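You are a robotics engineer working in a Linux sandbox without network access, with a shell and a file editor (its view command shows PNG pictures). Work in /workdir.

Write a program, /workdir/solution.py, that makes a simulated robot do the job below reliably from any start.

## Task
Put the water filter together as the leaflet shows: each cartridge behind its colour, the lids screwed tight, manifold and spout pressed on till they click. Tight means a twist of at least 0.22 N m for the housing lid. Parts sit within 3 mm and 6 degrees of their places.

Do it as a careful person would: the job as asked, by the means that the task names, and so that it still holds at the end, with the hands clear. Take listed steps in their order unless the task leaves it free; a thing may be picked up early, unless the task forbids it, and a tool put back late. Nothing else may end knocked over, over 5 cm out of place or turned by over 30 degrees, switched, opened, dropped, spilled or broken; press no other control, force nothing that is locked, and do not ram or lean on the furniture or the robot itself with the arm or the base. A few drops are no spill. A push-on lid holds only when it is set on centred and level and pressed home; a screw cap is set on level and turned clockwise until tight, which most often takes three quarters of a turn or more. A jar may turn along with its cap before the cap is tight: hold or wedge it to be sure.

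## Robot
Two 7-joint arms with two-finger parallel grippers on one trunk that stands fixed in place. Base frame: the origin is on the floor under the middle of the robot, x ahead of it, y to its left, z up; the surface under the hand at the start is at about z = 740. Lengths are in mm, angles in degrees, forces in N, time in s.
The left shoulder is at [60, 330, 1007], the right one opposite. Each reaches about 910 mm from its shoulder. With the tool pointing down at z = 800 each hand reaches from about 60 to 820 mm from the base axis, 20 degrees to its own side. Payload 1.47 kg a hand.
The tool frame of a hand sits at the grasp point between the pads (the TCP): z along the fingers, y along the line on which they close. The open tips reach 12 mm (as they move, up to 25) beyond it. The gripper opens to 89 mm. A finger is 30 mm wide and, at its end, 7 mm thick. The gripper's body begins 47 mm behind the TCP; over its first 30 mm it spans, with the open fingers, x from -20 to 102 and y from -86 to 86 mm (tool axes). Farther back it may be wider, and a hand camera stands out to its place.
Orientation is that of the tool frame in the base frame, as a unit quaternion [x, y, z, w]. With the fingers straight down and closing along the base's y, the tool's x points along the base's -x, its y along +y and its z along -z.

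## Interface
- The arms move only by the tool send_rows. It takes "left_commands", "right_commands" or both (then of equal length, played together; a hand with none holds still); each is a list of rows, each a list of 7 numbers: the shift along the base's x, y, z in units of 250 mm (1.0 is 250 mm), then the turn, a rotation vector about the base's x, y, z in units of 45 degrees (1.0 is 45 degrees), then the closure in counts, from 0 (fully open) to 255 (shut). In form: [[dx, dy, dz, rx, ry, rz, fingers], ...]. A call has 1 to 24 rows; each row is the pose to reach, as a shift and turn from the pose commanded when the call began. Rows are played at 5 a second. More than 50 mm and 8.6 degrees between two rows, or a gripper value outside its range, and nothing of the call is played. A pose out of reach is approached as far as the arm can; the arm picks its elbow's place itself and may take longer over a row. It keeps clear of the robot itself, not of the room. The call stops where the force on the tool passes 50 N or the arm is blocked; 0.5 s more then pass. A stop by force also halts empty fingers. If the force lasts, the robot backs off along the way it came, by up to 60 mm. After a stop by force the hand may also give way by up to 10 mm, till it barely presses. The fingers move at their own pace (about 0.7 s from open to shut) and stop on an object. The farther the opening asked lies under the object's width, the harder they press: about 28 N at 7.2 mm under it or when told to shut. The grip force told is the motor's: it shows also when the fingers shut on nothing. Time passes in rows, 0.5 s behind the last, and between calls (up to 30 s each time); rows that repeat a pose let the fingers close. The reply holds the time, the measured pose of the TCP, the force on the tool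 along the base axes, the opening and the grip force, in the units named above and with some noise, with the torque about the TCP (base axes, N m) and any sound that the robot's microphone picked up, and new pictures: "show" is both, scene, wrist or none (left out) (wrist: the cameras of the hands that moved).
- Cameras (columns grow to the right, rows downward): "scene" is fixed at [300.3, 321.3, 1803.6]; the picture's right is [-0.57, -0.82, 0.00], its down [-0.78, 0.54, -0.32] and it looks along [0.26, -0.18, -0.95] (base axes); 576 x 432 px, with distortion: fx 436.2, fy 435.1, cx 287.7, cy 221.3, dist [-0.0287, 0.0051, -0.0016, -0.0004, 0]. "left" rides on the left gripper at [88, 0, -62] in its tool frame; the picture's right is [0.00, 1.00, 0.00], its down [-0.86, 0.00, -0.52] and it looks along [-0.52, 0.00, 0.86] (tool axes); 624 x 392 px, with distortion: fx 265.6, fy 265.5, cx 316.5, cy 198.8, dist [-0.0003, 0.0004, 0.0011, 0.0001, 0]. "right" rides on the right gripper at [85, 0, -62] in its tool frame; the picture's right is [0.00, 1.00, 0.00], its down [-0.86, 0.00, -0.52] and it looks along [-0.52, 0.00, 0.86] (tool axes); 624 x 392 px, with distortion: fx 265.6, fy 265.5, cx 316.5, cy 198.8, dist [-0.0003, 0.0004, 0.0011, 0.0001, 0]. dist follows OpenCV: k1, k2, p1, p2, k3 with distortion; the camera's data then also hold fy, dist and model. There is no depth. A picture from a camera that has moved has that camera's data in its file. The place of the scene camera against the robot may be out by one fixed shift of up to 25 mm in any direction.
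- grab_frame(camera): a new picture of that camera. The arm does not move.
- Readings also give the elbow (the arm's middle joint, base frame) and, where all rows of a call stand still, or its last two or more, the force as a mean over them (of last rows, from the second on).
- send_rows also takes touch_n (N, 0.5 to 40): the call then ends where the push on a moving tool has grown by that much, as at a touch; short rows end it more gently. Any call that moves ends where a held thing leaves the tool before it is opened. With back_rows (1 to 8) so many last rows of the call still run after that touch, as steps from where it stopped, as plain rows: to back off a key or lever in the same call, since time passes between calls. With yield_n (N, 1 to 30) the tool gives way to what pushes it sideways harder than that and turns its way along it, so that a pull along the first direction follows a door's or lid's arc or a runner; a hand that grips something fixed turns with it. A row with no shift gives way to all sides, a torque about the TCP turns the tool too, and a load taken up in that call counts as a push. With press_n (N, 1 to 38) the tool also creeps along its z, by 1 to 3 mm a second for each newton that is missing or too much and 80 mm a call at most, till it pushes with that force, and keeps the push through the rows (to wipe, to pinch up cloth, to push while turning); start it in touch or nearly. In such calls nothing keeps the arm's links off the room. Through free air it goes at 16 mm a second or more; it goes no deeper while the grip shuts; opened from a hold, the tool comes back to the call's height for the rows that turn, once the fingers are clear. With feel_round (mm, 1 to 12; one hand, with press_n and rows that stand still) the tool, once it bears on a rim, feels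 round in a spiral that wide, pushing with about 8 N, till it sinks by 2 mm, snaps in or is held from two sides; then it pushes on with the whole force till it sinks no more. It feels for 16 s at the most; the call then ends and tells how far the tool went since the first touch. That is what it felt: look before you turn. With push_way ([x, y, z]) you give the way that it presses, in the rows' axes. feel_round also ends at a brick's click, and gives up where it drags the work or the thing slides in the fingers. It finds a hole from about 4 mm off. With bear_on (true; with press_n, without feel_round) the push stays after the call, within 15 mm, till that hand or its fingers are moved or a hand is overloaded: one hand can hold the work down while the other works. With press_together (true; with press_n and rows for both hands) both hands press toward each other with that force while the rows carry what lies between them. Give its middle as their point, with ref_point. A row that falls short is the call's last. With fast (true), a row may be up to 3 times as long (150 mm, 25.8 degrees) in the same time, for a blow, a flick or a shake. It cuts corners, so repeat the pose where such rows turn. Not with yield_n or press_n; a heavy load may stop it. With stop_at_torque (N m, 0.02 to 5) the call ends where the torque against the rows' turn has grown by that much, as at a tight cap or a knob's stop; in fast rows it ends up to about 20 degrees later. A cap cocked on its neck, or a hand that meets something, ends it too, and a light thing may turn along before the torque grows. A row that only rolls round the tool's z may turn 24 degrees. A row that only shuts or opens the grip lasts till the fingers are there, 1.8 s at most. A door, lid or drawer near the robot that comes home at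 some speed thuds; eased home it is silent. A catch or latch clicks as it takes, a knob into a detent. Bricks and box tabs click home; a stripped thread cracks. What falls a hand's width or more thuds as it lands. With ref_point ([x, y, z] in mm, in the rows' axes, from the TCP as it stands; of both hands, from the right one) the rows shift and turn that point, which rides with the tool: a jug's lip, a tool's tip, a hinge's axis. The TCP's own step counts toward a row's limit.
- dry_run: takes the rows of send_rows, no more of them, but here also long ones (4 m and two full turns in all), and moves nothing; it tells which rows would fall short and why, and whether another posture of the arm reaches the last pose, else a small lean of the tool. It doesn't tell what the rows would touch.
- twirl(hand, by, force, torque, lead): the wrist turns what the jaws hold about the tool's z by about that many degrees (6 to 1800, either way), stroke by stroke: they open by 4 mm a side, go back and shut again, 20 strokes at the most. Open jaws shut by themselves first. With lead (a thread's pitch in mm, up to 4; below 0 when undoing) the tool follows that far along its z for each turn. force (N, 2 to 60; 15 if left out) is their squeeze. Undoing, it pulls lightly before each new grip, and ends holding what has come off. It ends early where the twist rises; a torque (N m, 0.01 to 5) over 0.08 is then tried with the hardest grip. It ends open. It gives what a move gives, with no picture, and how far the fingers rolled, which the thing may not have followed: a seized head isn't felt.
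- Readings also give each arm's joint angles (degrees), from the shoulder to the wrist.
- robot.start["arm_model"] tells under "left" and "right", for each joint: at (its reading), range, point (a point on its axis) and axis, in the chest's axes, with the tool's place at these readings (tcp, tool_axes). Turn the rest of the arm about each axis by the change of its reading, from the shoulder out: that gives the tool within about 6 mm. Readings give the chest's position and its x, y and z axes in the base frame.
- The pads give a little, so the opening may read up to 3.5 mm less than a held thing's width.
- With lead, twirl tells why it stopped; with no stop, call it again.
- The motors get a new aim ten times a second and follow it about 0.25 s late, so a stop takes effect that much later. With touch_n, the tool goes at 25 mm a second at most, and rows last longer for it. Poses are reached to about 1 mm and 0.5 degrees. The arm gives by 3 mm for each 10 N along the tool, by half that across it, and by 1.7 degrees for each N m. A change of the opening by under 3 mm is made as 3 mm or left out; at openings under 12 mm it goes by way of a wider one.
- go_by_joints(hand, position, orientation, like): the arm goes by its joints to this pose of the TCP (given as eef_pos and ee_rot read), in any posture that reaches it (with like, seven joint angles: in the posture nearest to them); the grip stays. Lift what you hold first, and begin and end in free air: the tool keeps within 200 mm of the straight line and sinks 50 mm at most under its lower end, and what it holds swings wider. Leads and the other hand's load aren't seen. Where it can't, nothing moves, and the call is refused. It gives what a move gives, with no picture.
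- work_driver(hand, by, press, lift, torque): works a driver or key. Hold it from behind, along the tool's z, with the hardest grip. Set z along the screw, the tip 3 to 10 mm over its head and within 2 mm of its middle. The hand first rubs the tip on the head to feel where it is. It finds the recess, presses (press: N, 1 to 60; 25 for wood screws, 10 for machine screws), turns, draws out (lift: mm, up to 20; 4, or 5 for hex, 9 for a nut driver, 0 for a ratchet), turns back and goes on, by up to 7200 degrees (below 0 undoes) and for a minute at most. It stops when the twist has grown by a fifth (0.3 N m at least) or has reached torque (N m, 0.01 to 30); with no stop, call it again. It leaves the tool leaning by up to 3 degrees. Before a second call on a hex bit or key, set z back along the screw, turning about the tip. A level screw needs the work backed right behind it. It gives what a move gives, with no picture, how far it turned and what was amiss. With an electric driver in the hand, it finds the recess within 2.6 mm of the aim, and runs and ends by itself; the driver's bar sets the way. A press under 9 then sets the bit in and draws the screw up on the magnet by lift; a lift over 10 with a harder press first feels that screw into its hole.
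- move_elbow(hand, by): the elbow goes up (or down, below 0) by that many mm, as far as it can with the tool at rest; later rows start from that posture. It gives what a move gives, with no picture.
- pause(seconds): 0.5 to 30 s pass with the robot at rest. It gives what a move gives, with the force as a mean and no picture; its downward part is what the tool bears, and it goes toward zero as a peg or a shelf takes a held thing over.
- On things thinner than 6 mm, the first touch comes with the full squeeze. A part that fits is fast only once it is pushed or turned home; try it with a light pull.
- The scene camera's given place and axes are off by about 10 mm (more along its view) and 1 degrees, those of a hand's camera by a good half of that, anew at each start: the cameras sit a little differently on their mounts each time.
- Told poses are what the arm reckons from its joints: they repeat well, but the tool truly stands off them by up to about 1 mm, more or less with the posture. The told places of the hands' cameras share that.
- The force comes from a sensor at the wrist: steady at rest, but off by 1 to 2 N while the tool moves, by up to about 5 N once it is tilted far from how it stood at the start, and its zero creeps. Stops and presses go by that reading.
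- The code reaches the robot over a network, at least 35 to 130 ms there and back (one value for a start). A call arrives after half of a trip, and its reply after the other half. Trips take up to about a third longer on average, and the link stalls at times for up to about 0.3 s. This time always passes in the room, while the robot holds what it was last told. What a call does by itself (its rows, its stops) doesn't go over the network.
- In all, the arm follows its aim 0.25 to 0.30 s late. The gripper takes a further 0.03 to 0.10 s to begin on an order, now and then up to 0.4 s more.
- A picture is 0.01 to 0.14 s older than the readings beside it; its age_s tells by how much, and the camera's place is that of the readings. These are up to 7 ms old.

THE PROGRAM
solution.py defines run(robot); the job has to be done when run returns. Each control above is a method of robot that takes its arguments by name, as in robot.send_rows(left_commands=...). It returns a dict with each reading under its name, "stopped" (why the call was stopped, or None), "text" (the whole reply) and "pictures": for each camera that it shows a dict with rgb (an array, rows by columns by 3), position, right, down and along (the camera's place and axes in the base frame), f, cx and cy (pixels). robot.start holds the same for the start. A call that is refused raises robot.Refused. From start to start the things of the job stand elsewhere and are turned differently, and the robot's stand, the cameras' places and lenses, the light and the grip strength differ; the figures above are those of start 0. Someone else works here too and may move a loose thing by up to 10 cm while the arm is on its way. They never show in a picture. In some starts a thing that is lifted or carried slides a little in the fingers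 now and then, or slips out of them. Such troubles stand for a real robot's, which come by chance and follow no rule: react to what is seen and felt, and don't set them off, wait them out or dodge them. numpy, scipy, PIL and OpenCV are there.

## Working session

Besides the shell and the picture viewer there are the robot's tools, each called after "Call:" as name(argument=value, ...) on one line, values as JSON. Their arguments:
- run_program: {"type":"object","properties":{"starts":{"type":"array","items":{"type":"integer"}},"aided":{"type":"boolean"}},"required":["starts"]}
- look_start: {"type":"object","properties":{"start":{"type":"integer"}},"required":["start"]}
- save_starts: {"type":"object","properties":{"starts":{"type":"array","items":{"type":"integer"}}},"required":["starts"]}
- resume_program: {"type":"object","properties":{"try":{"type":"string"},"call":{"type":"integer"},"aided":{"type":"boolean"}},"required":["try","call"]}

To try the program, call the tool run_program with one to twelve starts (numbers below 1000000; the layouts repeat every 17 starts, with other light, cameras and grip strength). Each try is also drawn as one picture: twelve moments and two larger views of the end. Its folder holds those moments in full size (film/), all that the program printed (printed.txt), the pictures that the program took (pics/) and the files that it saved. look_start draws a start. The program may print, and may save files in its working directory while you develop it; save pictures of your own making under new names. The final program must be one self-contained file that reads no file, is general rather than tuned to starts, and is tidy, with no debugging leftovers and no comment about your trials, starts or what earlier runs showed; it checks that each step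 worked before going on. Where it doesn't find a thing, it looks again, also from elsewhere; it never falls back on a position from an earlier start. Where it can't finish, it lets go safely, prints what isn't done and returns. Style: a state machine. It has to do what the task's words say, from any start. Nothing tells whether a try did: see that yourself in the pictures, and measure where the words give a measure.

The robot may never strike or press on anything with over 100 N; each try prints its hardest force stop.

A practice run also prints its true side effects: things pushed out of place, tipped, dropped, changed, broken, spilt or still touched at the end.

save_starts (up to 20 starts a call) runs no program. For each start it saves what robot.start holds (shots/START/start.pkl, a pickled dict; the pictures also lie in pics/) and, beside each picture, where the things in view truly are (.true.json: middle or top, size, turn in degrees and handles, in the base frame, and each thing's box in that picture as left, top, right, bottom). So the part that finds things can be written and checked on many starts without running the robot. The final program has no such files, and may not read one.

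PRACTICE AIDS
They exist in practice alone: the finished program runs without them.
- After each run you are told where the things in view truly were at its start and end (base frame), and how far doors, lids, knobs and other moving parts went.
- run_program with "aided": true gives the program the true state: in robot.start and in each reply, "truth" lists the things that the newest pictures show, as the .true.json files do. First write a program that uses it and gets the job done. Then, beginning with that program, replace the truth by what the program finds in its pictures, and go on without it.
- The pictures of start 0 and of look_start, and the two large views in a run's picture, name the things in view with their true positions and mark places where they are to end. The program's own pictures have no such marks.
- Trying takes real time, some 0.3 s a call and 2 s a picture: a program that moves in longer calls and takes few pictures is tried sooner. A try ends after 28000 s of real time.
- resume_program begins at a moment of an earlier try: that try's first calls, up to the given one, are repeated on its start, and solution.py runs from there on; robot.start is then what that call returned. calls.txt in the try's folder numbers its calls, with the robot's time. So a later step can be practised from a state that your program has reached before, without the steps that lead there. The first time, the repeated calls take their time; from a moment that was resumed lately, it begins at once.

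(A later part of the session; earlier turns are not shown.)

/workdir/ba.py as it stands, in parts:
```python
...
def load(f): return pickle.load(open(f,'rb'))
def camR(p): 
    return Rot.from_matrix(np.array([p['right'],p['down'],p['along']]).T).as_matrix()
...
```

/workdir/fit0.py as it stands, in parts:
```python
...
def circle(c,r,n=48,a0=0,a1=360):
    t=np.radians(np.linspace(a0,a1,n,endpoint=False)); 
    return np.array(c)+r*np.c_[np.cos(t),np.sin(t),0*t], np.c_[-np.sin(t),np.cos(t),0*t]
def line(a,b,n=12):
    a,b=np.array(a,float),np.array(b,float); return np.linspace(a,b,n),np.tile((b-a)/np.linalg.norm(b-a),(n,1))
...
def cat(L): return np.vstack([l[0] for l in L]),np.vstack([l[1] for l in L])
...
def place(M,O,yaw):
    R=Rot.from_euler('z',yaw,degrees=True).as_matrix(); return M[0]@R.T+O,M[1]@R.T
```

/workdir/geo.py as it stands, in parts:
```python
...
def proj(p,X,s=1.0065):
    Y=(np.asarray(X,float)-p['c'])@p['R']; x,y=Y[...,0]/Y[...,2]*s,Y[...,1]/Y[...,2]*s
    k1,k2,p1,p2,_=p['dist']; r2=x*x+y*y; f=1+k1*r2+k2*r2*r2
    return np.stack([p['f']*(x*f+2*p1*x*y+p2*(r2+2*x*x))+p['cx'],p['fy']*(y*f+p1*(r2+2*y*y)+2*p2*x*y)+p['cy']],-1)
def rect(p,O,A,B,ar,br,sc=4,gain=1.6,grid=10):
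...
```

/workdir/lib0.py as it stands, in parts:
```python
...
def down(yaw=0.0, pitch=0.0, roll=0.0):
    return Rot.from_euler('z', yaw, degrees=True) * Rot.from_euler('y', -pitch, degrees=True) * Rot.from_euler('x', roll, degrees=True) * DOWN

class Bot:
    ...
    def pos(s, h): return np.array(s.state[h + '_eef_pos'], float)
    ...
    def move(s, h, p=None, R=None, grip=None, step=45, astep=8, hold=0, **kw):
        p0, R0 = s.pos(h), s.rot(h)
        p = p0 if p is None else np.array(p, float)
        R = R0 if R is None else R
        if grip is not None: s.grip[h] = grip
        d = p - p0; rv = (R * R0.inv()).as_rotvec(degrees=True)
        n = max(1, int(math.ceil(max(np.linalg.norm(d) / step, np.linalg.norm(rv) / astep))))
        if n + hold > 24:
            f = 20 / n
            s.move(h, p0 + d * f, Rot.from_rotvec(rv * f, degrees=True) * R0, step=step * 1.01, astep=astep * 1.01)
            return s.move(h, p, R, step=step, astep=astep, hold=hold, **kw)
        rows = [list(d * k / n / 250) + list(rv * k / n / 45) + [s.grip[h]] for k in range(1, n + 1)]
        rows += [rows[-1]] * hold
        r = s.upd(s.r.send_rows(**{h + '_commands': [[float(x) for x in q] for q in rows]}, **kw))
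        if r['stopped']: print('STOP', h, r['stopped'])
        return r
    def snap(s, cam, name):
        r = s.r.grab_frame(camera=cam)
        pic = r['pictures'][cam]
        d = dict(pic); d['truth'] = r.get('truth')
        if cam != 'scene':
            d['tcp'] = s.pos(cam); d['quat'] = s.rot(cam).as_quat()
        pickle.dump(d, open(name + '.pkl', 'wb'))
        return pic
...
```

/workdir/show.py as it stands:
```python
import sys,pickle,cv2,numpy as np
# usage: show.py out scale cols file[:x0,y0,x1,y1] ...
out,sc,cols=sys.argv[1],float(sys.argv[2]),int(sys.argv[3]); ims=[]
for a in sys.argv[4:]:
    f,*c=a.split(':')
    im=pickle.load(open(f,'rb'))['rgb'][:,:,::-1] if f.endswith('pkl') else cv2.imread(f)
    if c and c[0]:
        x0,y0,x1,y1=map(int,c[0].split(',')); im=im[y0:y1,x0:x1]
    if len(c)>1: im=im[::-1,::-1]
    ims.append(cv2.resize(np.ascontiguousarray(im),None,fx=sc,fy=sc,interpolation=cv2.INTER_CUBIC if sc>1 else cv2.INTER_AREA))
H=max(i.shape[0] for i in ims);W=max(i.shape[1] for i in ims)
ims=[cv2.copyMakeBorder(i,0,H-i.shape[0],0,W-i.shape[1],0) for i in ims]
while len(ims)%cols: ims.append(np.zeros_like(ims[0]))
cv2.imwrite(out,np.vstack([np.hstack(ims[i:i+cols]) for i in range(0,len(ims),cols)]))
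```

View /workdir/tmp/a.png

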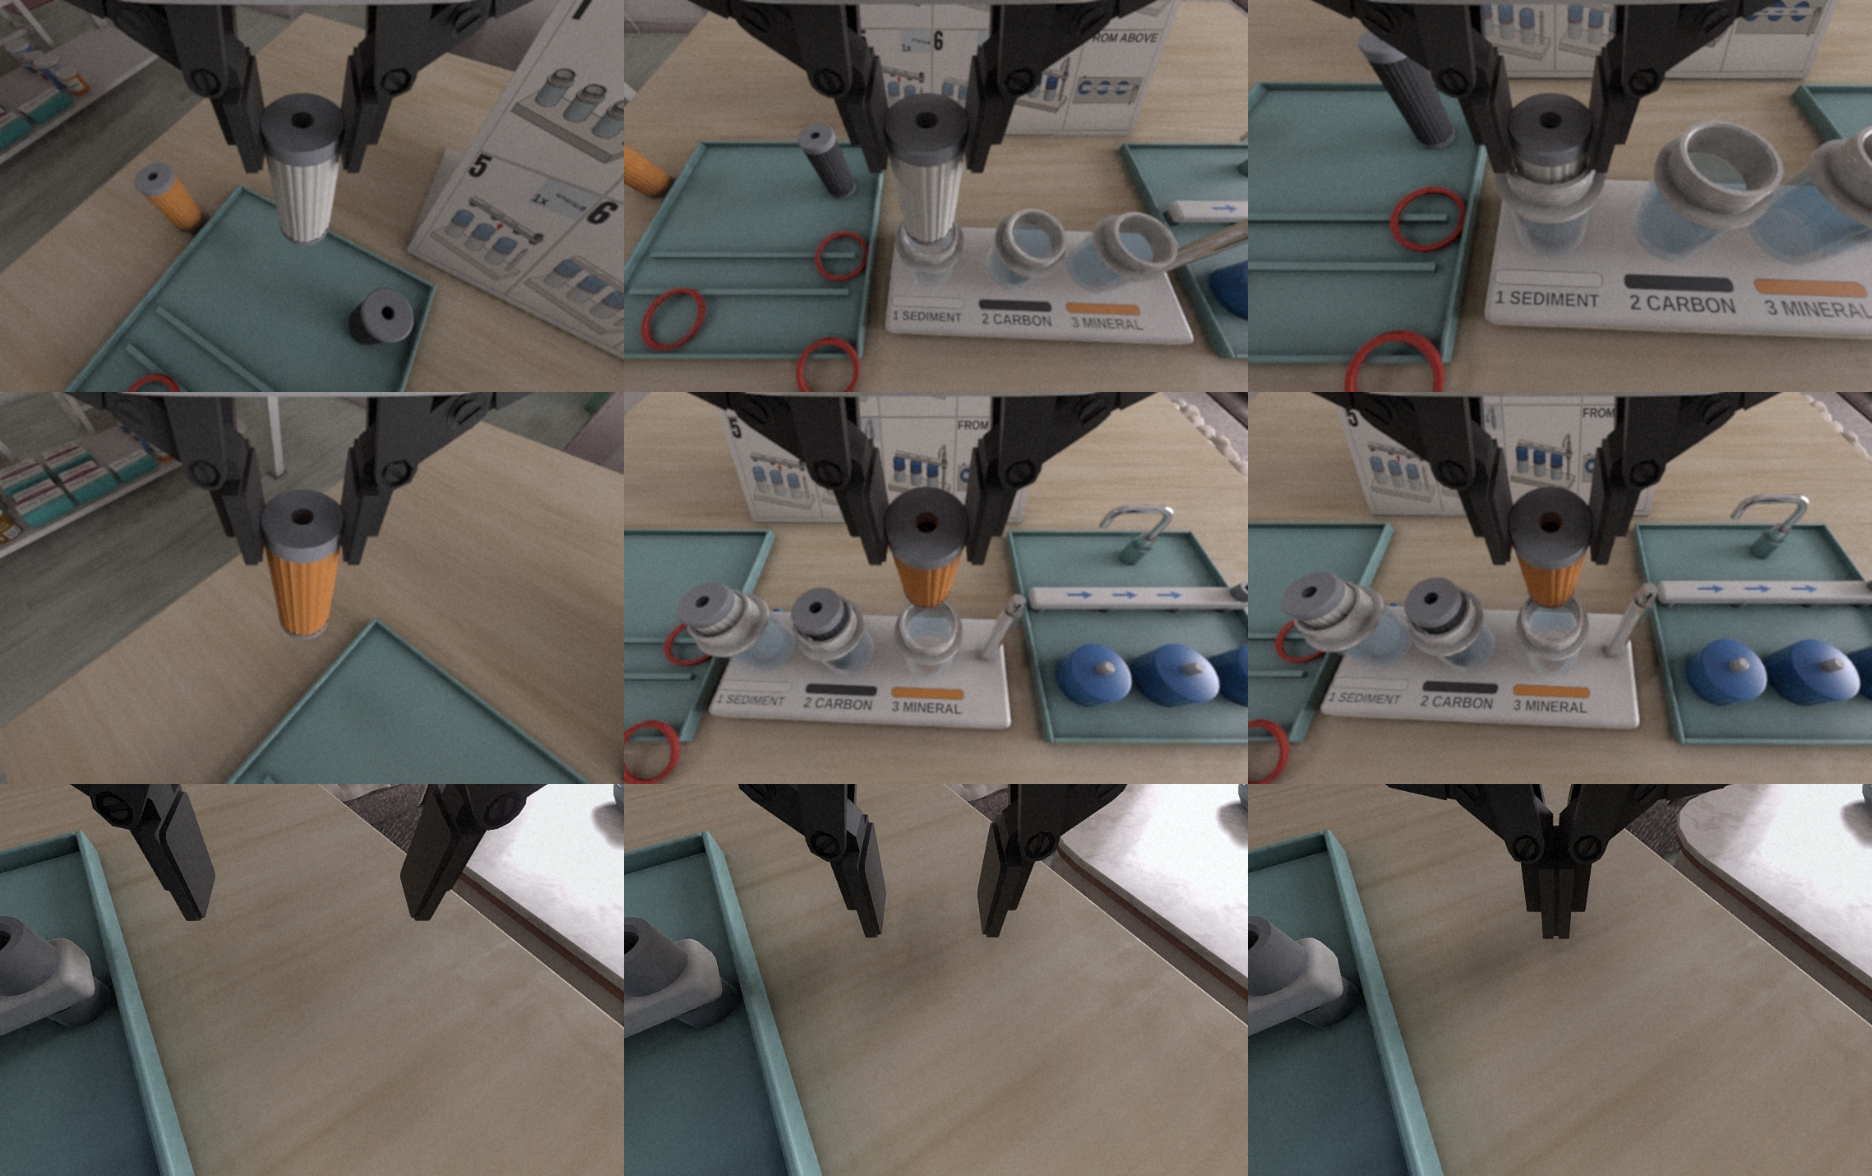

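```bash
cd /workdir
cat > t.py <<'EOF'
from fit0 import *
import fit0
np.set_printoptions(suppress=True)
NOM=np.array([[0,1,0],[-0.856,0,-0.517],[-0.517,0,0.856]]).T; NOM=Rot.from_matrix(NOM).as_matrix()
def bar(u,v=-33,z=30.4,L=71,W=9.7):
    r=W/2
    return cat([line([u-L/2+r,v+s*r,z],[u+L/2-r,v+s*r,z],14) for s in(-1,1)]+[line([u+s*L/2,v-.7,z],[u+s*L/2,v+.7,z],3) for s in(-1,1)])
def basem(g):
    return cat([bar(-20,z=30+g[3]),bar(65,z=30+g[3])]+[circle([u,7+g[0],112.3+g[1]],19.75+g[2],32) for u in(-105,-20,65)])
def run(h,ks,mode,x0,free):
    V=[load(f'runs/003_start0/{h}_{k:02d}.pkl') for k in ks]
    for p in V:
        p['sm']=cv2.GaussianBlur(p['rgb'].astype(np.float32),(0,0),0.6)
        p['T']=camR(p)@NOM.T
        p['P']=p['tcp'] if mode=='tcp' else p['position']-p['T']@[85.2 if h=='right' else 88,0,-62]
    if mode=='tcp': print('rot noise',np.std([Rot.from_matrix(Rot.from_quat(p['quat']).as_matrix().T@p['T']).as_rotvec(degrees=True) for p in V],0).round(3),np.mean([Rot.from_matrix(Rot.from_quat(p['quat']).as_matrix().T@p['T']).as_rotvec(degrees=True) for p in V],0).round(3))
    def pr(p,x,X):
        p['c']=p['P']+p['T']@([86,0,-62]+x[:3]); p['R']=p['T']@NOM@Rot.from_rotvec(x[3:6],degrees=True).as_matrix()
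        return proj(p,X,1+x[6]/100)
    def model(x): return place(basem(x[11:15]),[575+x[7],155+x[8],740+x[9]],-92+x[10])
    x=np.array(x0+[0]*8,float); xp=x.copy(); xp[6]=0
    sig=np.array([10,10,10,1,1,1,free[0],5,5,free[1],2]+[free[2]]*3+[1e-3])
    for reach in (4,3,2,2,1.5,1.5):
        obs=[]
        for p in V:
            X,T=model(x); uv=pr(p,x,X); t=pr(p,x,X+T*0.1)-uv; t/=np.linalg.norm(t,axis=1,keepdims=True); n=np.c_[-t[:,1],t[:,0]]
            s=np.arange(-reach-.5,reach+.51,0.125)
            q=uv[:,None]+s[None,:,None]*n[:,None]
            v=sum(cv2.remap(p['sm'],(q[...,0]+k*t[:,:1]).astype(np.float32),(q[...,1]+k*t[:,1:]).astype(np.float32),cv2.INTER_CUBIC) for k in(-1,0,1))/3
            g=np.linalg.norm(v[:,8:]-v[:,:-8],axis=2); s=s[4:-4]; k=g.argmax(1)
            ok=(k>0)&(k<len(s)-1)&(g.max(1)>6)&(uv[:,0]>3)&(uv[:,0]<620)&(uv[:,1]>3)&(uv[:,1]<388)
            obs.append((uv+s[k][:,None]*n,n,ok))
        def res(y):
            X=model(y)[0]
            return np.concatenate([((pr(p,y,X)-e)*n).sum(1)[ok] for p,(e,n,ok) in zip(V,obs)]+[(y-xp)/sig*0.3])
        x=least_squares(res,x,loss='cauchy',f_scale=0.4,x_scale=np.minimum(sig,1)).x
    print(h,mode,'n',len(res(x)),'med',np.median(np.abs(res(x))).round(3),np.round(x,2).tolist())
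    return x
for mode in('tcp','cam'):
  for free in ((1e-3,1e-3,1e-3),(1e-3,3,1),(1,3,1)):
    run('right',(0,3,4,5,6,7,8,11),mode,list(NOM@[1.4,0,-17.7]+[.5,0,0])+[.42,-.23,.05,0],free)
    run('left',(0,1,2,3,4,5,6),mode,list(NOM@[-1.7,6.6,-5.3]+[2,-.6,0])+[-.6,-.05,-.15,0],free)
EOF
python3 t.py
```

```text
rot noise [0.04  0.065 0.045] [-0.013 -0.07   0.007]
right tcp n 1204 med 0.252 [7.59, 1.93, -14.71, 0.62, -0.48, 0.15, 0.0, 0.44, -0.98, 0.0, -0.24, 0.0, -0.0, -0.0, 0.0]
rot noise [0.052 0.058 0.022] [-0.064 -0.048 -0.001]
left tcp n 1092 med 0.274 [-2.56, -1.55, -11.07, -0.33, -0.11, 0.08, -0.0, 1.51, -0.78, -0.0, -0.18, -0.0, -0.0, 0.0, -0.0]
rot noise [0.04  0.065 0.045] [-0.013 -0.07   0.007]
right tcp n 1187 med 0.252 [7.1, 1.98, -14.23, 0.72, -0.45, 0.12, 0.0, 0.27, -0.81, 0.31, -0.21, 0.45, -0.77, 0.09, 0.0]
rot noise [0.052 0.058 0.022] [-0.064 -0.048 -0.001]
left tcp n 1101 med 0.27 [-2.3, -1.59, -10.62, -0.39, -0.11, 0.07, -0.0, 1.57, -0.8, -0.28, -0.18, -0.14, -0.04, 0.05, 0.0]
rot noise [0.04  0.065 0.045] [-0.013 -0.07   0.007]
right tcp n 1191 med 0.251 [7.56, 1.86, -16.14, 0.84, -0.42, 0.12, 0.93, 0.37, -0.81, 0.36, -0.23, 0.45, -0.68, 0.11, 0.0]
rot noise [0.052 0.058 0.022] [-0.064 -0.048 -0.001]
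left tcp n 1104 med 0.268 [-2.79, -1.74, -8.97, -0.48, -0.06, 0.09, -0.86, 1.45, -0.8, -0.36, -0.18, -0.09, -0.11, 0.02, 0.0]
right cam n 1203 med 0.249 [7.27, 1.95, -14.27, 0.54, -0.42, 0.17, -0.0, -0.04, -0.54, 0.0, -0.25, -0.0, -0.0, -0.0, 0.0]
left cam n 1098 med 0.351 [-2.29, -1.63, -10.98, -0.43, -0.03, -0.01, -0.0, 1.57, -1.15, 0.0, -0.04, -0.0, 0.0, 0.0, 0.0]
right cam n 1197 med 0.245 [7.0, 1.91, -13.92, 0.57, -0.38, 0.1, -0.0, -0.16, -0.42, 0.5, -0.19, 0.22, -0.84, 0.0, 0.0]
left cam n 1097 med 0.279 [-2.18, -1.75, -11.5, -0.49, -0.01, 0.03, -0.0, 1.76, -1.19, 0.42, -0.11, -0.27, 0.22, 0.04, -0.0]
right cam n 1190 med 0.246 [6.9, 1.99, -13.99, 0.59, -0.4, 0.1, 0.01, -0.18, -0.39, 0.54, -0.19, 0.3, -0.81, 0.06, 0.0]
left cam n 1096 med 0.283 [-2.48, -1.8, -10.68, -0.52, 0.01, 0.03, -0.46, 1.67, -1.18, 0.4, -0.1, -0.21, 0.18, 0.03, -0.0]
```

```bash
cd /workdir; cat > t.py <<'EOF'
from fit0 import *
np.set_printoptions(suppress=True)
NOM=np.array([[0,1,0],[-0.856,0,-0.517],[-0.517,0,0.856]]).T; NOM=Rot.from_matrix(NOM).as_matrix()
def tv(f,c,r):
    p=load(f); p['c']=np.array(c,float); p['R']=NOM@Rot.from_rotvec(r,degrees=True).as_matrix(); return p
import fit0,geo
geo.proj.__defaults__=(1.0,)
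A=tv('runs/004_start0/fing_0.pkl',[93.3,1.95,-76.3],[.58,-.43,.14])
B=tv('runs/003_start0/left_09.pkl',[83.6,-1.6,-73],[-.4,-.05,.05])
ims=[]
for p in (A,B):
  row=[]
  for s in(-1,1):
    row.append(rect(p,[0,s*44.35,0],[1,0,0],[0,0,-1],(-25,25),(-20,35),7,3.0,5))
  for s in(-1,1):
    row.append(rect(p,[15,0,0],[0,s,0],[0,0,-1],(30,80),(-20,35),7,3.0,5))
  ims.append(np.hstack(row))
cv2.imwrite('tmp/a.png',np.vstack(ims))
EOF
python3 t.py
```

```text
(no output)
```

View /workdir/tmp/a.png

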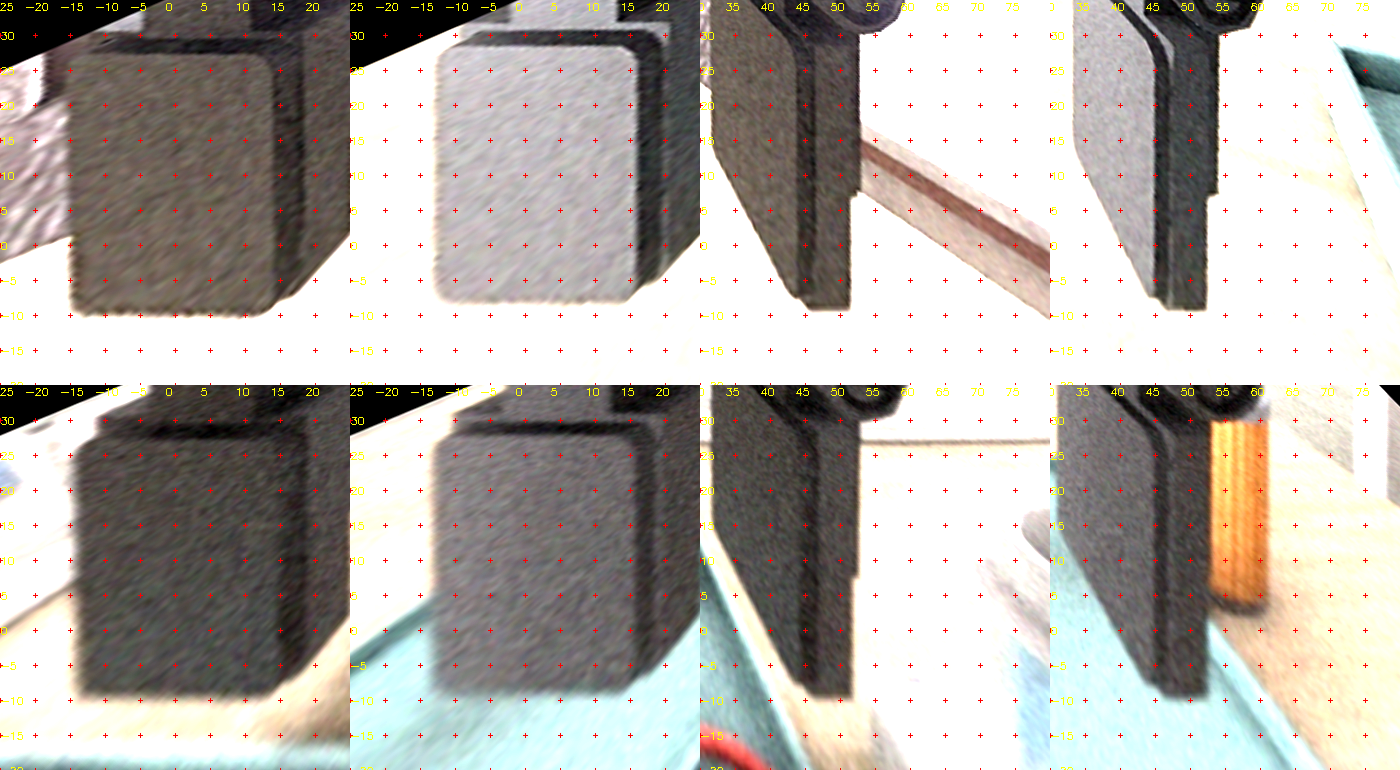

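```bash
cd /workdir
cat > t.py <<'EOF'
from fit0 import *
import geo
geo.proj.__defaults__=(1.0,)
np.set_printoptions(suppress=True)
NOM=np.array([[0,1,0],[-0.856,0,-0.517],[-0.517,0,0.856]]).T; NOM=Rot.from_matrix(NOM).as_matrix()
def tv(f,c=[83.6,-1.6,-73],r=[-.4,-.05,.05]):
    p=load(f); T=camR(p)@NOM.T; p['c']=p['tcp']+T@c; p['R']=T@NOM@Rot.from_rotvec(r,degrees=True).as_matrix(); return p
V=[tv(f'runs/003_start0/left_{k:02d}.pkl') for k in (7,9,10,11,2,3)]
t=np.linspace(0,2*np.pi,121)
for c0 in ([535,516,753],[491,352,754],[600,359,753]):
    def ring(x): return x[:3]+Rot.from_rotvec([x[3],x[4],0],degrees=True).apply(x[5]*np.c_[np.cos(t),np.sin(t),0*t])
    obs=[]
    for p in V:
        a=p['rgb'].astype(float); m=(a[...,0]>1.7*a[...,1])&(a[...,0]>40)&(a[...,1]<1.35*a[...,2])
        yy,xx=np.nonzero(m); u=np.c_[xx,yy]; q=proj(p,ring(np.r_[c0,0,0,26]))
        d=np.linalg.norm(u[:,None]-q[None],axis=2).min(1); u=u[d<20]
        if len(u)>100: obs.append((p,u[::max(1,len(u)//200)]))
    def res(x):
        r=[]
        for p,u in obs:
            q=proj(p,ring(x)); tt=np.diff(q,axis=0); n=np.c_[-tt[:,1],tt[:,0]]/np.linalg.norm(tt,axis=1)[:,None]; q=(q[1:]+q[:-1])/2
            k=np.linalg.norm(u[:,None]-q[None],axis=2).argmin(1); r.append(((u-q[k])*n[k]).sum(1))
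        return np.concatenate(r)
    s=least_squares(res,np.r_[c0,0,0,26.],diff_step=None); x=s.x
    print(len(obs),x.round(1),np.hypot(x[3],x[4]).round(1),Rot.from_rotvec([x[3],x[4],0],degrees=True).apply([0,0,1]).round(3),res(x).std())
EOF
python3 t.py
```

```text
5 [534.5 516.2 754.2   1.1  -8.8  26. ] 8.9 [-0.153 -0.02   0.988] 2.023863908086061
4 [490.5 352.4 755.5   0.9 -26.1  26.1] 26.1 [-0.44  -0.014  0.898] 2.323094731475209
6 [599.8 359.1 754.4   8.1  -0.1  26.2] 8.1 [-0.002 -0.141  0.99 ] 1.8558479480603274
```

```bash
cd /workdir; cat >> lib0.py <<'EOF'
def brief(r, h):
    extra = [l for l in r['text'].split('\n') if l.split(':')[0].split('_')[0] not in ('left', 'right', 'time', 'chest position', 'chest axes') and 'joints allow' not in l and not l.startswith('stopped')]
    return ' '.join(str(r[h + k]).replace(' ', '') for k in ('_eef_pos', '_ft_force', '_ft_torque', '_opening', '_gripper_force')) + ' ' + str(r['stopped'])[:70] + ' ' + ' | '.join(extra)[:400]
def truth(b, name):
    r = b.r.grab_frame(camera='scene')
    return [(t['centre'], t['tilt'], t['yaw']) for t in r['truth'] if name in t['name']]
def cnt(w): return int(round((88.7 - w) / 0.347))
def tip(w): return float(np.interp(w, [0, 5.4, 18.7, 33.3, 47.3, 61.2, 74.8, 88.7], [23.7, 24.3, 24.4, 24.1, 22.7, 20.3, 16.8, 11.6]))
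a = np.radians(-92.1); U = np.array([np.cos(a), np.sin(a), 0]); V = np.array([-np.sin(a), np.cos(a), 0]); Z = np.array([0, 0, 1.])
H = [np.array([575.6, 154.4, 740.]) + u * U + 7 * V for u in (-105, -20, 65, 125)]
def align(n, yaw):
    n = np.array(n, float); n /= np.linalg.norm(n); ax = np.cross([0, 0, 1], n); s = np.linalg.norm(ax)
    return Rot.from_rotvec(ax / max(s, 1e-9) * np.arcsin(s)) * down(yaw)
EOF
sed -i "s/        if r\['stopped'\]: print('STOP', h, r\['stopped'\])/        if r['stopped'] and 'touch_n' not in kw: print('STOP', h, r['stopped'][:150])/" lib0.py
cat > solution.py <<'EOF'
import sys; sys.path.insert(0, '/workdir')
from lib0 import *
def run(robot):
    b = Bot(robot)
    h = 'left'
    b.move('right', [500, -250, 1000], down(-20))
    for k, (c, yaw) in enumerate((([714, 459, 846], 30), ([695, 377, 846], 30), ([698, 625, 840], 45))):
        c = np.array(c, float)
        b.move(h, c + [-20, 0, 80], down(yaw), grip=60)
        b.move(h, c + [0, 0, 30]);b.move(h, c + [0, 0, 10], hold=1); 
        r = b.move(h, grip=175, hold=3)
        b.move(h, c + [0, 0, 35]); b.move(h, [600, c[1], 1000])
        b.move(h, H[k] + [0, 0, 260], down(0), hold=1)
        r = b.move(h, H[k] + [0, 0, 112.5 + 110 + 8 ]); r = b.move(h, H[k] + [0, 0, 112.5 + 110 + 4 ]); 
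        r = b.move(h, H[k] + [0, 0, 130], step=8, touch_n=6); print('in', brief(r, h))
        r = b.move(h, grip=90, hold=2)
        b.move(h, H[k] + [0, 0, 220])
    for k, (c, n, yaw, w) in enumerate((([534.6, 516.2, 753], [-0.153, -0.02, 0.988], 8, 55), ([490.6, 352.4, 754.3], [-0.44, -0.014, 0.898], 2, 53), ([599.8, 359.1, 753.2], [-0.002, -0.141, 0.99], 45, 50))):
        c = np.array(c); n = np.array(n); R = align(n, yaw)
        b.move(h, [c[0] - 30, c[1], 950], R, grip=cnt(67))
        b.move(h, c + n * 40); b.move(h, c + n * 28)
        r = b.move(h, c + n * (tip(67) - 6), step=2, touch_n=2); print('touch', (b.pos(h) - c) @ n - tip(67), brief(r, h)); b.snap(h, f'ring{k}_a')
        b.move(h, b.pos(h) + n * (tip(w) - tip(67) + 0.5))
        r = b.move(h, grip=cnt(w), hold=4); print('grip', brief(r, h)); b.snap(h, f'ring{k}_b')
        b.move(h, c + n * 40); b.move(h, [c[0], c[1], 950]); 
        r = b.move(h, H[k] + [0, 0, 130 + tip(w) + 10], down(0), hold=1); r = b.move(h, H[k] + [0, 0, 130 + tip(w) + 5], down(0), hold=1); print('over', brief(r, h)); b.snap(h, f'ring{k}_c')
        print([(t['centre'], t['tilt']) for t in pickle.load(open(f'ring{k}_c.pkl', 'rb'))['truth'] if 'ring' in t['name'] and t['centre'][2] > 800])
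        r = b.move(h, H[k] + [0, 0, 96 + tip(w) + 3], step=2, touch_n=2); print('down', brief(r, h)); b.snap(h, f'ring{k}_d')
        r = b.move(h, grip=cnt(66), hold=3); b.move(h, H[k] + [0, 0, 170]); b.snap(h, f'ring{k}_e')
        print([(t['centre'], t['tilt']) for t in pickle.load(open(f'ring{k}_e.pkl', 'rb'))['truth'] if 'ring' in t['name'] and t['centre'][2] > 800])
        b.move(h, H[k] + [0, 0, 220])
EOF
```

```text
(no output)
```

Call:
run_program(starts=[0], aided=true)

```text
start 0: the program ran to its end; ended at 139 s after 94 calls; force stops 0; side effects: none; picture: runs/005_start0/film.png
truly, at the start (base frame, mm): water filter base middle [575.0, 155.0, 817.0], turned -92.0 degrees; sediment cartridge middle [714.0, 459.0, 796.0], turned 179.0 degrees; sealing ring middle [535.0, 516.0, 753.0], turned -47.0 degrees; carbon cartridge middle [695.0, 377.0, 796.0], turned -90.0 degrees; sealing ring middle [491.0, 352.0, 754.0], turned 102.0 degrees; mineral cartridge middle [698.0, 625.0, 790.0], turned -11.0 degrees; sealing ring middle [600.0, 359.0, 753.0], turned -48.0 degrees; housing lid middle [560.0, -77.0, 772.0], turned -90.0 degrees; housing lid middle [560.0, -160.0, 772.0], turned -90.0 degrees; housing lid middle [560.0, -243.0, 772.0], turned -90.0 degrees; pipe manifold middle [650.0, -160.0, 767.0], turned -90.0 degrees; swivel spout middle [725.0, -156.0, 795.0], turned -180.0 degrees; filter lid tray middle [635.0, -160.0, 758.0], turned -90.0 degrees; water filter leaflet middle [892.0, 156.0, 873.0], turned -90.0 degrees
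truly, at the end (base frame, mm): water filter base middle [575.0, 155.0, 817.0], turned -92.0 degrees; sediment cartridge middle [587.0, 258.0, 820.0], turned 150.0 degrees; sealing ring middle [531.0, 515.0, 758.0], turned -46.0 degrees; carbon cartridge middle [584.0, 175.0, 820.0], turned -120.0 degrees; sealing ring middle [487.0, 351.0, 753.0], turned 105.0 degrees; mineral cartridge middle [581.0, 89.0, 820.0], turned -55.0 degrees; sealing ring middle [600.0, 359.0, 753.0], turned -48.0 degrees; housing lid middle [560.0, -77.0, 772.0], turned -90.0 degrees; housing lid middle [560.0, -160.0, 772.0], turned -90.0 degrees; housing lid middle [560.0, -243.0, 772.0], turned -90.0 degrees; pipe manifold middle [650.0, -160.0, 767.0], turned -90.0 degrees; swivel spout middle [725.0, -156.0, 795.0], turned -180.0 degrees; filter lid tray middle [635.0, -160.0, 758.0], turned -90.0 degrees; water filter leaflet middle [892.0, 156.0, 873.0], turned -90.0 degrees; cartridge tray middle [635.0, 460.0, 748.0], turned -90.0 degrees
in [586.8,259.0,879.2] [0.5,0.9,0.6] [0.11,0.02,0.0] 36.4 27.5 stopped in row 13 (left hand): the force on the tool changed by as muc 
in [584.0,174.7,878.4] [0.3,-0.3,0.2] [0.01,-0.03,0.0] 36.4 27.2 stopped in row 13 (left hand): the force on the tool changed by as muc 
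in [581.0,89.4,879.3] [0.3,-0.2,0.1] [0.07,-0.02,-0.01] 36.4 27.8 stopped in row 13 (left hand): the force on the tool changed by as muc 
touch -3.8267529411764833 [532.8,517.0,767.9] [0.0,-0.5,0.4] [0.05,0.02,0.0] 66.3 0.0 stopped in row 8 (left hand): the force on the tool changed by as much 
grip [532.3,516.2,770.5] [-0.1,-0.3,0.1] [0.04,-0.02,-0.01] 56.1 0.6 None 
over [586.9,259.6,896.0] [0.0,-0.1,0.0] [0.01,-0.01,0.0] 55.8 0.1 None 
[]
down [586.5,259.1,860.8] [0.0,-0.4,0.0] [0.06,-0.01,-0.01] 55.8 0.0 None 
[]
touch -2.471952941176447 [483.3,351.5,768.9] [-0.1,-0.2,0.0] [0.04,-0.03,0.0] 66.3 0.0 stopped in row 8 (left hand): the force on the tool changed by as much 
grip [481.7,351.8,772.1] [0.0,-0.1,-0.2] [0.02,-0.02,0.0] 53.0 1.9 None 
over [583.4,174.8,896.5] [0.2,-0.1,0.1] [0.02,0.02,-0.01] 52.4 0.0 None 
[]
down [582.9,173.8,860.2] [0.1,-0.1,0.2] [0.01,0.02,0.0] 52.4 0.0 None 
[]
touch 8.487347058823438 [599.6,355.8,780.3] [-0.3,0.0,1.0] [0.03,-0.03,0.0] 66.3 0.1 stopped in row 3 (left hand): the force on the tool changed by as much 
grip [600.2,355.1,784.3] [0.0,-0.2,0.0] [0.02,-0.01,0.0] 49.6 0.1 None 
over [579.6,88.9,897.8] [-0.1,-0.2,-0.2] [0.03,-0.01,0.0] 49.6 0.0 None 
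[]
down [580.1,89.3,860.5] [0.1,-0.2,-0.1] [0.04,0.01,0.0] 49.6 0.0 None 
[]
```

```bash
cd /workdir; R=$(ls -d runs/* | tail -1); echo $R; head -12 $R/printed.txt; python3 show.py tmp/a.png 1.6 5 $(for k in 0 1 2; do for s in a b c d e; do echo $R/ring${k}_$s.pkl:200,150,430,350:r; done; done)
```

```text
runs/005_start0
in [586.8,259.0,879.2] [0.5,0.9,0.6] [0.11,0.02,0.0] 36.4 27.5 stopped in row 13 (left hand): the force on the tool changed by as muc 
in [584.0,174.7,878.4] [0.3,-0.3,0.2] [0.01,-0.03,0.0] 36.4 27.2 stopped in row 13 (left hand): the force on the tool changed by as muc 
in [581.0,89.4,879.3] [0.3,-0.2,0.1] [0.07,-0.02,-0.01] 36.4 27.8 stopped in row 13 (left hand): the force on the tool changed by as muc 
touch -3.8267529411764833 [532.8,517.0,767.9] [0.0,-0.5,0.4] [0.05,0.02,0.0] 66.3 0.0 stopped in row 8 (left hand): the force on the tool changed by as much 
grip [532.3,516.2,770.5] [-0.1,-0.3,0.1] [0.04,-0.02,-0.01] 56.1 0.6 None 
over [586.9,259.6,896.0] [0.0,-0.1,0.0] [0.01,-0.01,0.0] 55.8 0.1 None 
[]
down [586.5,259.1,860.8] [0.0,-0.4,0.0] [0.06,-0.01,-0.01] 55.8 0.0 None 
[]
touch -2.471952941176447 [483.3,351.5,768.9] [-0.1,-0.2,0.0] [0.04,-0.03,0.0] 66.3 0.0 stopped in row 8 (left hand): the force on the tool changed by as much 
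grip [481.7,351.8,772.1] [0.0,-0.1,-0.2] [0.02,-0.02,0.0] 53.0 1.9 None 
over [583.4,174.8,896.5] [0.2,-0.1,0.1] [0.02,0.02,-0.01] 52.4 0.0 None 
```

View /workdir/tmp/a.png

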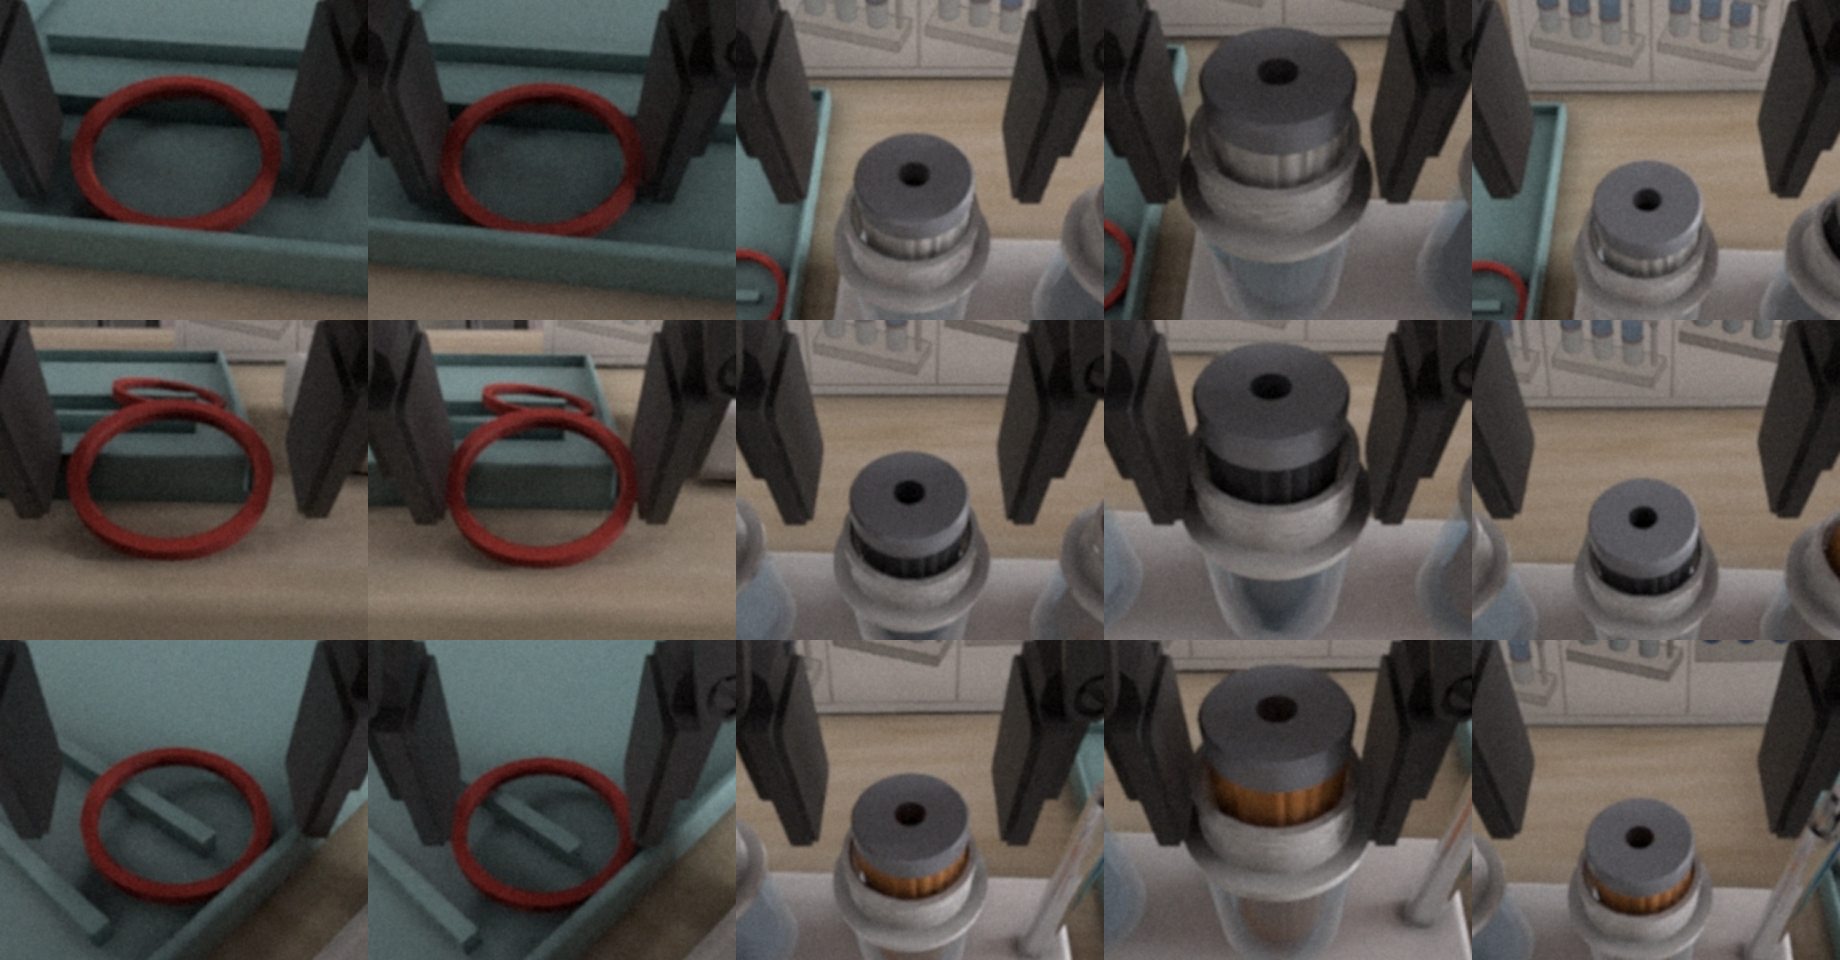

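```bash
cd /workdir; cat > solution.py <<'EOF'
import sys; sys.path.insert(0, '/workdir')
from lib0 import *
def ring(b, name, near):
    b.snap('left', name)
    return [(t['centre'], t['tilt'], t['size']) for t in pickle.load(open(name + '.pkl', 'rb'))['truth'] if 'ring' in t['name'] and np.linalg.norm(np.array(t['centre'][:2]) - near[:2]) < 60]
def run(robot):
    b = Bot(robot)
    h = 'left'
    b.move('right', [500, -250, 1000], down(-20))
    c = np.array([617, 479, 742.5]); R = down(35)
    b.move(h, [617, 479, 950], R, grip=cnt(64))
    for w in (55, 53, 50, 46):
        b.move(h, c + Z * 35); b.move(h, c + Z * 25)
        r = b.move(h, c + Z * (tip(64) - 6), step=2, touch_n=2); print('touch', brief(r, h)); z0 = b.pos(h)[2]
        r = b.move(h, b.pos(h) + Z * (tip(w) - tip(64)), grip=cnt(w), hold=4); print(w, 'grip', brief(r, h), ring(b, f'r{w}_a', c))
        r = b.move(h, b.pos(h) + Z * 15, step=3, hold=2); print('lift', brief(r, h), ring(b, f'r{w}_b', c))
        r = b.move(h, b.pos(h) + Z * 40, hold=2); print('lift', brief(r, h), ring(b, f'r{w}_c', c))
        b.move(h, b.pos(h) - Z * 53); b.move(h, grip=cnt(64), hold=3)
        q = ring(b, f'r{w}_d', c); c[:2] = q[0][0][:2]
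EOF
```

```text
(no output)
```

Call:
run_program(starts=[1], aided=true)

```text
start 1: the program ran to its end; ended at 47 s after 50 calls; force stops 0; side effects: none; picture: runs/006_start1/film.png
truly, at the start (base frame, mm): water filter base middle [570.0, -1.0, 817.0], turned -82.0 degrees; sediment cartridge middle [645.0, 310.0, 796.0], turned -90.0 degrees; sealing ring middle [442.0, 142.0, 742.0], turned 10.0 degrees; carbon cartridge middle [645.0, 227.0, 796.0], turned -90.0 degrees; sealing ring middle [714.0, 402.0, 758.0], turned -147.0 degrees; mineral cartridge middle [645.0, 393.0, 796.0], turned -90.0 degrees; sealing ring middle [617.0, 479.0, 742.0], turned 15.0 degrees; housing lid middle [483.0, -229.0, 772.0], turned -88.0 degrees; housing lid middle [486.0, -312.0, 772.0], turned -88.0 degrees; housing lid middle [489.0, -395.0, 772.0], turned -88.0 degrees; pipe manifold middle [576.0, -308.0, 767.0], turned -88.0 degrees; swivel spout middle [650.0, -302.0, 795.0], turned -178.0 degrees; filter lid tray middle [561.0, -309.0, 758.0], turned -88.0 degrees
truly, at the end (base frame, mm): water filter base middle [570.0, -1.0, 817.0], turned -82.0 degrees; sediment cartridge middle [645.0, 310.0, 796.0], turned -90.0 degrees; sealing ring middle [442.0, 142.0, 742.0], turned 10.0 degrees; carbon cartridge middle [645.0, 227.0, 796.0], turned -90.0 degrees; sealing ring middle [714.0, 402.0, 758.0], turned -147.0 degrees; mineral cartridge middle [645.0, 393.0, 796.0], turned -90.0 degrees; sealing ring middle [617.0, 479.0, 742.0], turned 15.0 degrees; housing lid middle [483.0, -229.0, 772.0], turned -88.0 degrees; housing lid middle [486.0, -312.0, 772.0], turned -88.0 degrees; housing lid middle [489.0, -395.0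, 772.0], turned -88.0 degrees; pipe manifold middle [576.0, -308.0, 767.0], turned -88.0 degrees; swivel spout middle [650.0, -302.0, 795.0], turned -178.0 degrees; cartridge tray middle [585.0, 310.0, 748.0], turned -90.0 degrees; filter lid tray middle [561.0, -309.0, 758.0], turned -88.0 degrees
touch [619.8,475.2,773.5] [0.0,0.6,2.8] [-0.05,-0.02,0.01] 64.7 0.3 stopped in row 3 (left hand): the force on the tool changed by as much 
55 grip [620.4,474.8,776.7] [-0.8,-1.4,6.0] [-0.2,0.02,0.0] 55.8 1.5 None  [([617.0, 479.0, 742.0], 0, [57.0, 57.0, 5.0])]
lift [620.1,475.0,788.7] [-0.1,-0.1,-0.1] [0.03,-0.01,0.0] 55.0 0.0 None  [([617.0, 479.0, 742.0], 0, [57.0, 57.0, 5.0])]
lift [620.3,475.0,829.0] [-0.1,-0.2,-0.2] [0.02,0.01,0.02] 55.0 0.2 None  [([617.0, 479.0, 742.0], 0, [57.0, 57.0, 5.0])]
touch [618.4,478.1,774.6] [-0.5,0.6,1.8] [-0.02,0.01,-0.02] 64.0 0.0 stopped in row 2 (left hand): the force on the tool changed by as much 
53 grip [619.2,477.2,777.5] [0.3,-1.5,3.8] [-0.13,0.0,0.0] 53.4 2.0 None  [([617.0, 479.0, 742.0], 0, [57.0, 57.0, 5.0])]
lift [618.4,478.2,790.4] [0.0,0.0,0.0] [0.0,0.01,0.01] 53.0 0.2 None  [([617.0, 479.0, 742.0], 0, [57.0, 57.0, 5.0])]
lift [618.5,478.4,830.4] [0.1,-0.2,-0.1] [0.04,0.04,0.0] 53.0 0.1 None  [([617.0, 479.0, 742.0], 0, [57.0, 57.0, 5.0])]
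touch [618.4,478.2,774.5] [-0.8,0.0,2.5] [-0.07,0.03,-0.03] 64.4 0.3 stopped in row 2 (left hand): the force on the tool changed by as much 
50 grip [618.0,478.1,778.1] [0.7,-1.9,3.5] [-0.17,-0.04,0.01] 49.9 2.0 None  [([617.0, 479.0, 742.0], 0, [57.0, 57.0, 5.0])]
lift [616.9,478.6,790.7] [0.1,-0.2,0.0] [0.04,0.02,0.0] 49.5 0.1 None  [([617.0, 479.0, 742.0], 0, [57.0, 57.0, 5.0])]
lift [617.1,479.4,830.8] [0.1,-0.2,0.0] [0.02,0.03,0.01] 49.5 0.1 None  [([617.0, 479.0, 742.0], 0, [57.0, 57.0, 5.0])]
touch [618.1,479.3,774.8] [-0.3,0.4,2.7] [-0.06,0.02,0.01] 64.7 0.0 stopped in row 2 (left hand): the force on the tool changed by as much 
46 grip [618.9,476.9,778.8] [1.3,-2.1,3.9] [-0.13,0.01,0.04] 46.4 1.3 None  [([617.0, 479.0, 742.0], 0, [57.0, 57.0, 5.0])]
lift [617.5,478.3,791.9] [-0.1,-0.1,-0.1] [0.02,0.0,-0.01] 46.0 0.1 None  [([617.0, 479.0, 742.0], 0, [57.0, 57.0, 5.0])]
lift [617.2,478.9,831.7] [-0.1,-0.2,-0.2] [0.04,0.0,-0.01] 46.0 0.1 None  [([617.0, 479.0, 742.0], 0, [57.0, 57.0, 5.0])]
```

```bash
cd /workdir; R=$(ls -d runs/* | tail -1); echo $R; python3 show.py tmp/a.png 1.6 4 $(for s in a c; do for k in 55 53 50 46; do  echo $R/r${k}_$s.pkl:200,180,430,350:r; done; done)
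```

```text
runs/006_start1
```

View /workdir/tmp/a.png

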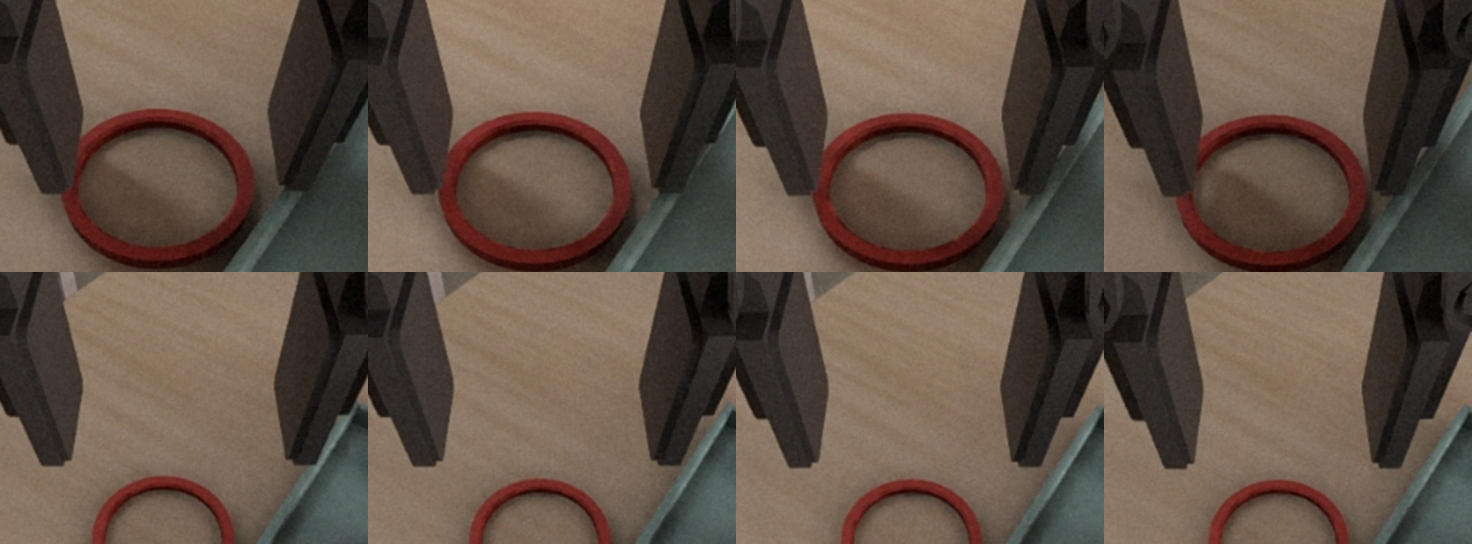

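```bash
cd /workdir; sed -i 's/R = down(35)/R = down(90)/' solution.py; cat >> solution.py <<'EOF'
    g = c + [26, 0, 0]
    b.move(h, g + Z * 45, grip=cnt(22), hold=2); b.move(h, g + Z * 28)
    r = b.move(h, g + Z * (tip(22) - 6), step=2, touch_n=2); print('touch', brief(r, h))
    r = b.move(h, b.pos(h) + Z * 0.5, grip=255, hold=4); print('wall grip', brief(r, h), ring(b, 'rw_a', c))
    r = b.move(h, b.pos(h) + Z * 50, hold=2); print('lift', brief(r, h), ring(b, 'rw_c', c))
EOF
```

```text
(no output)
```

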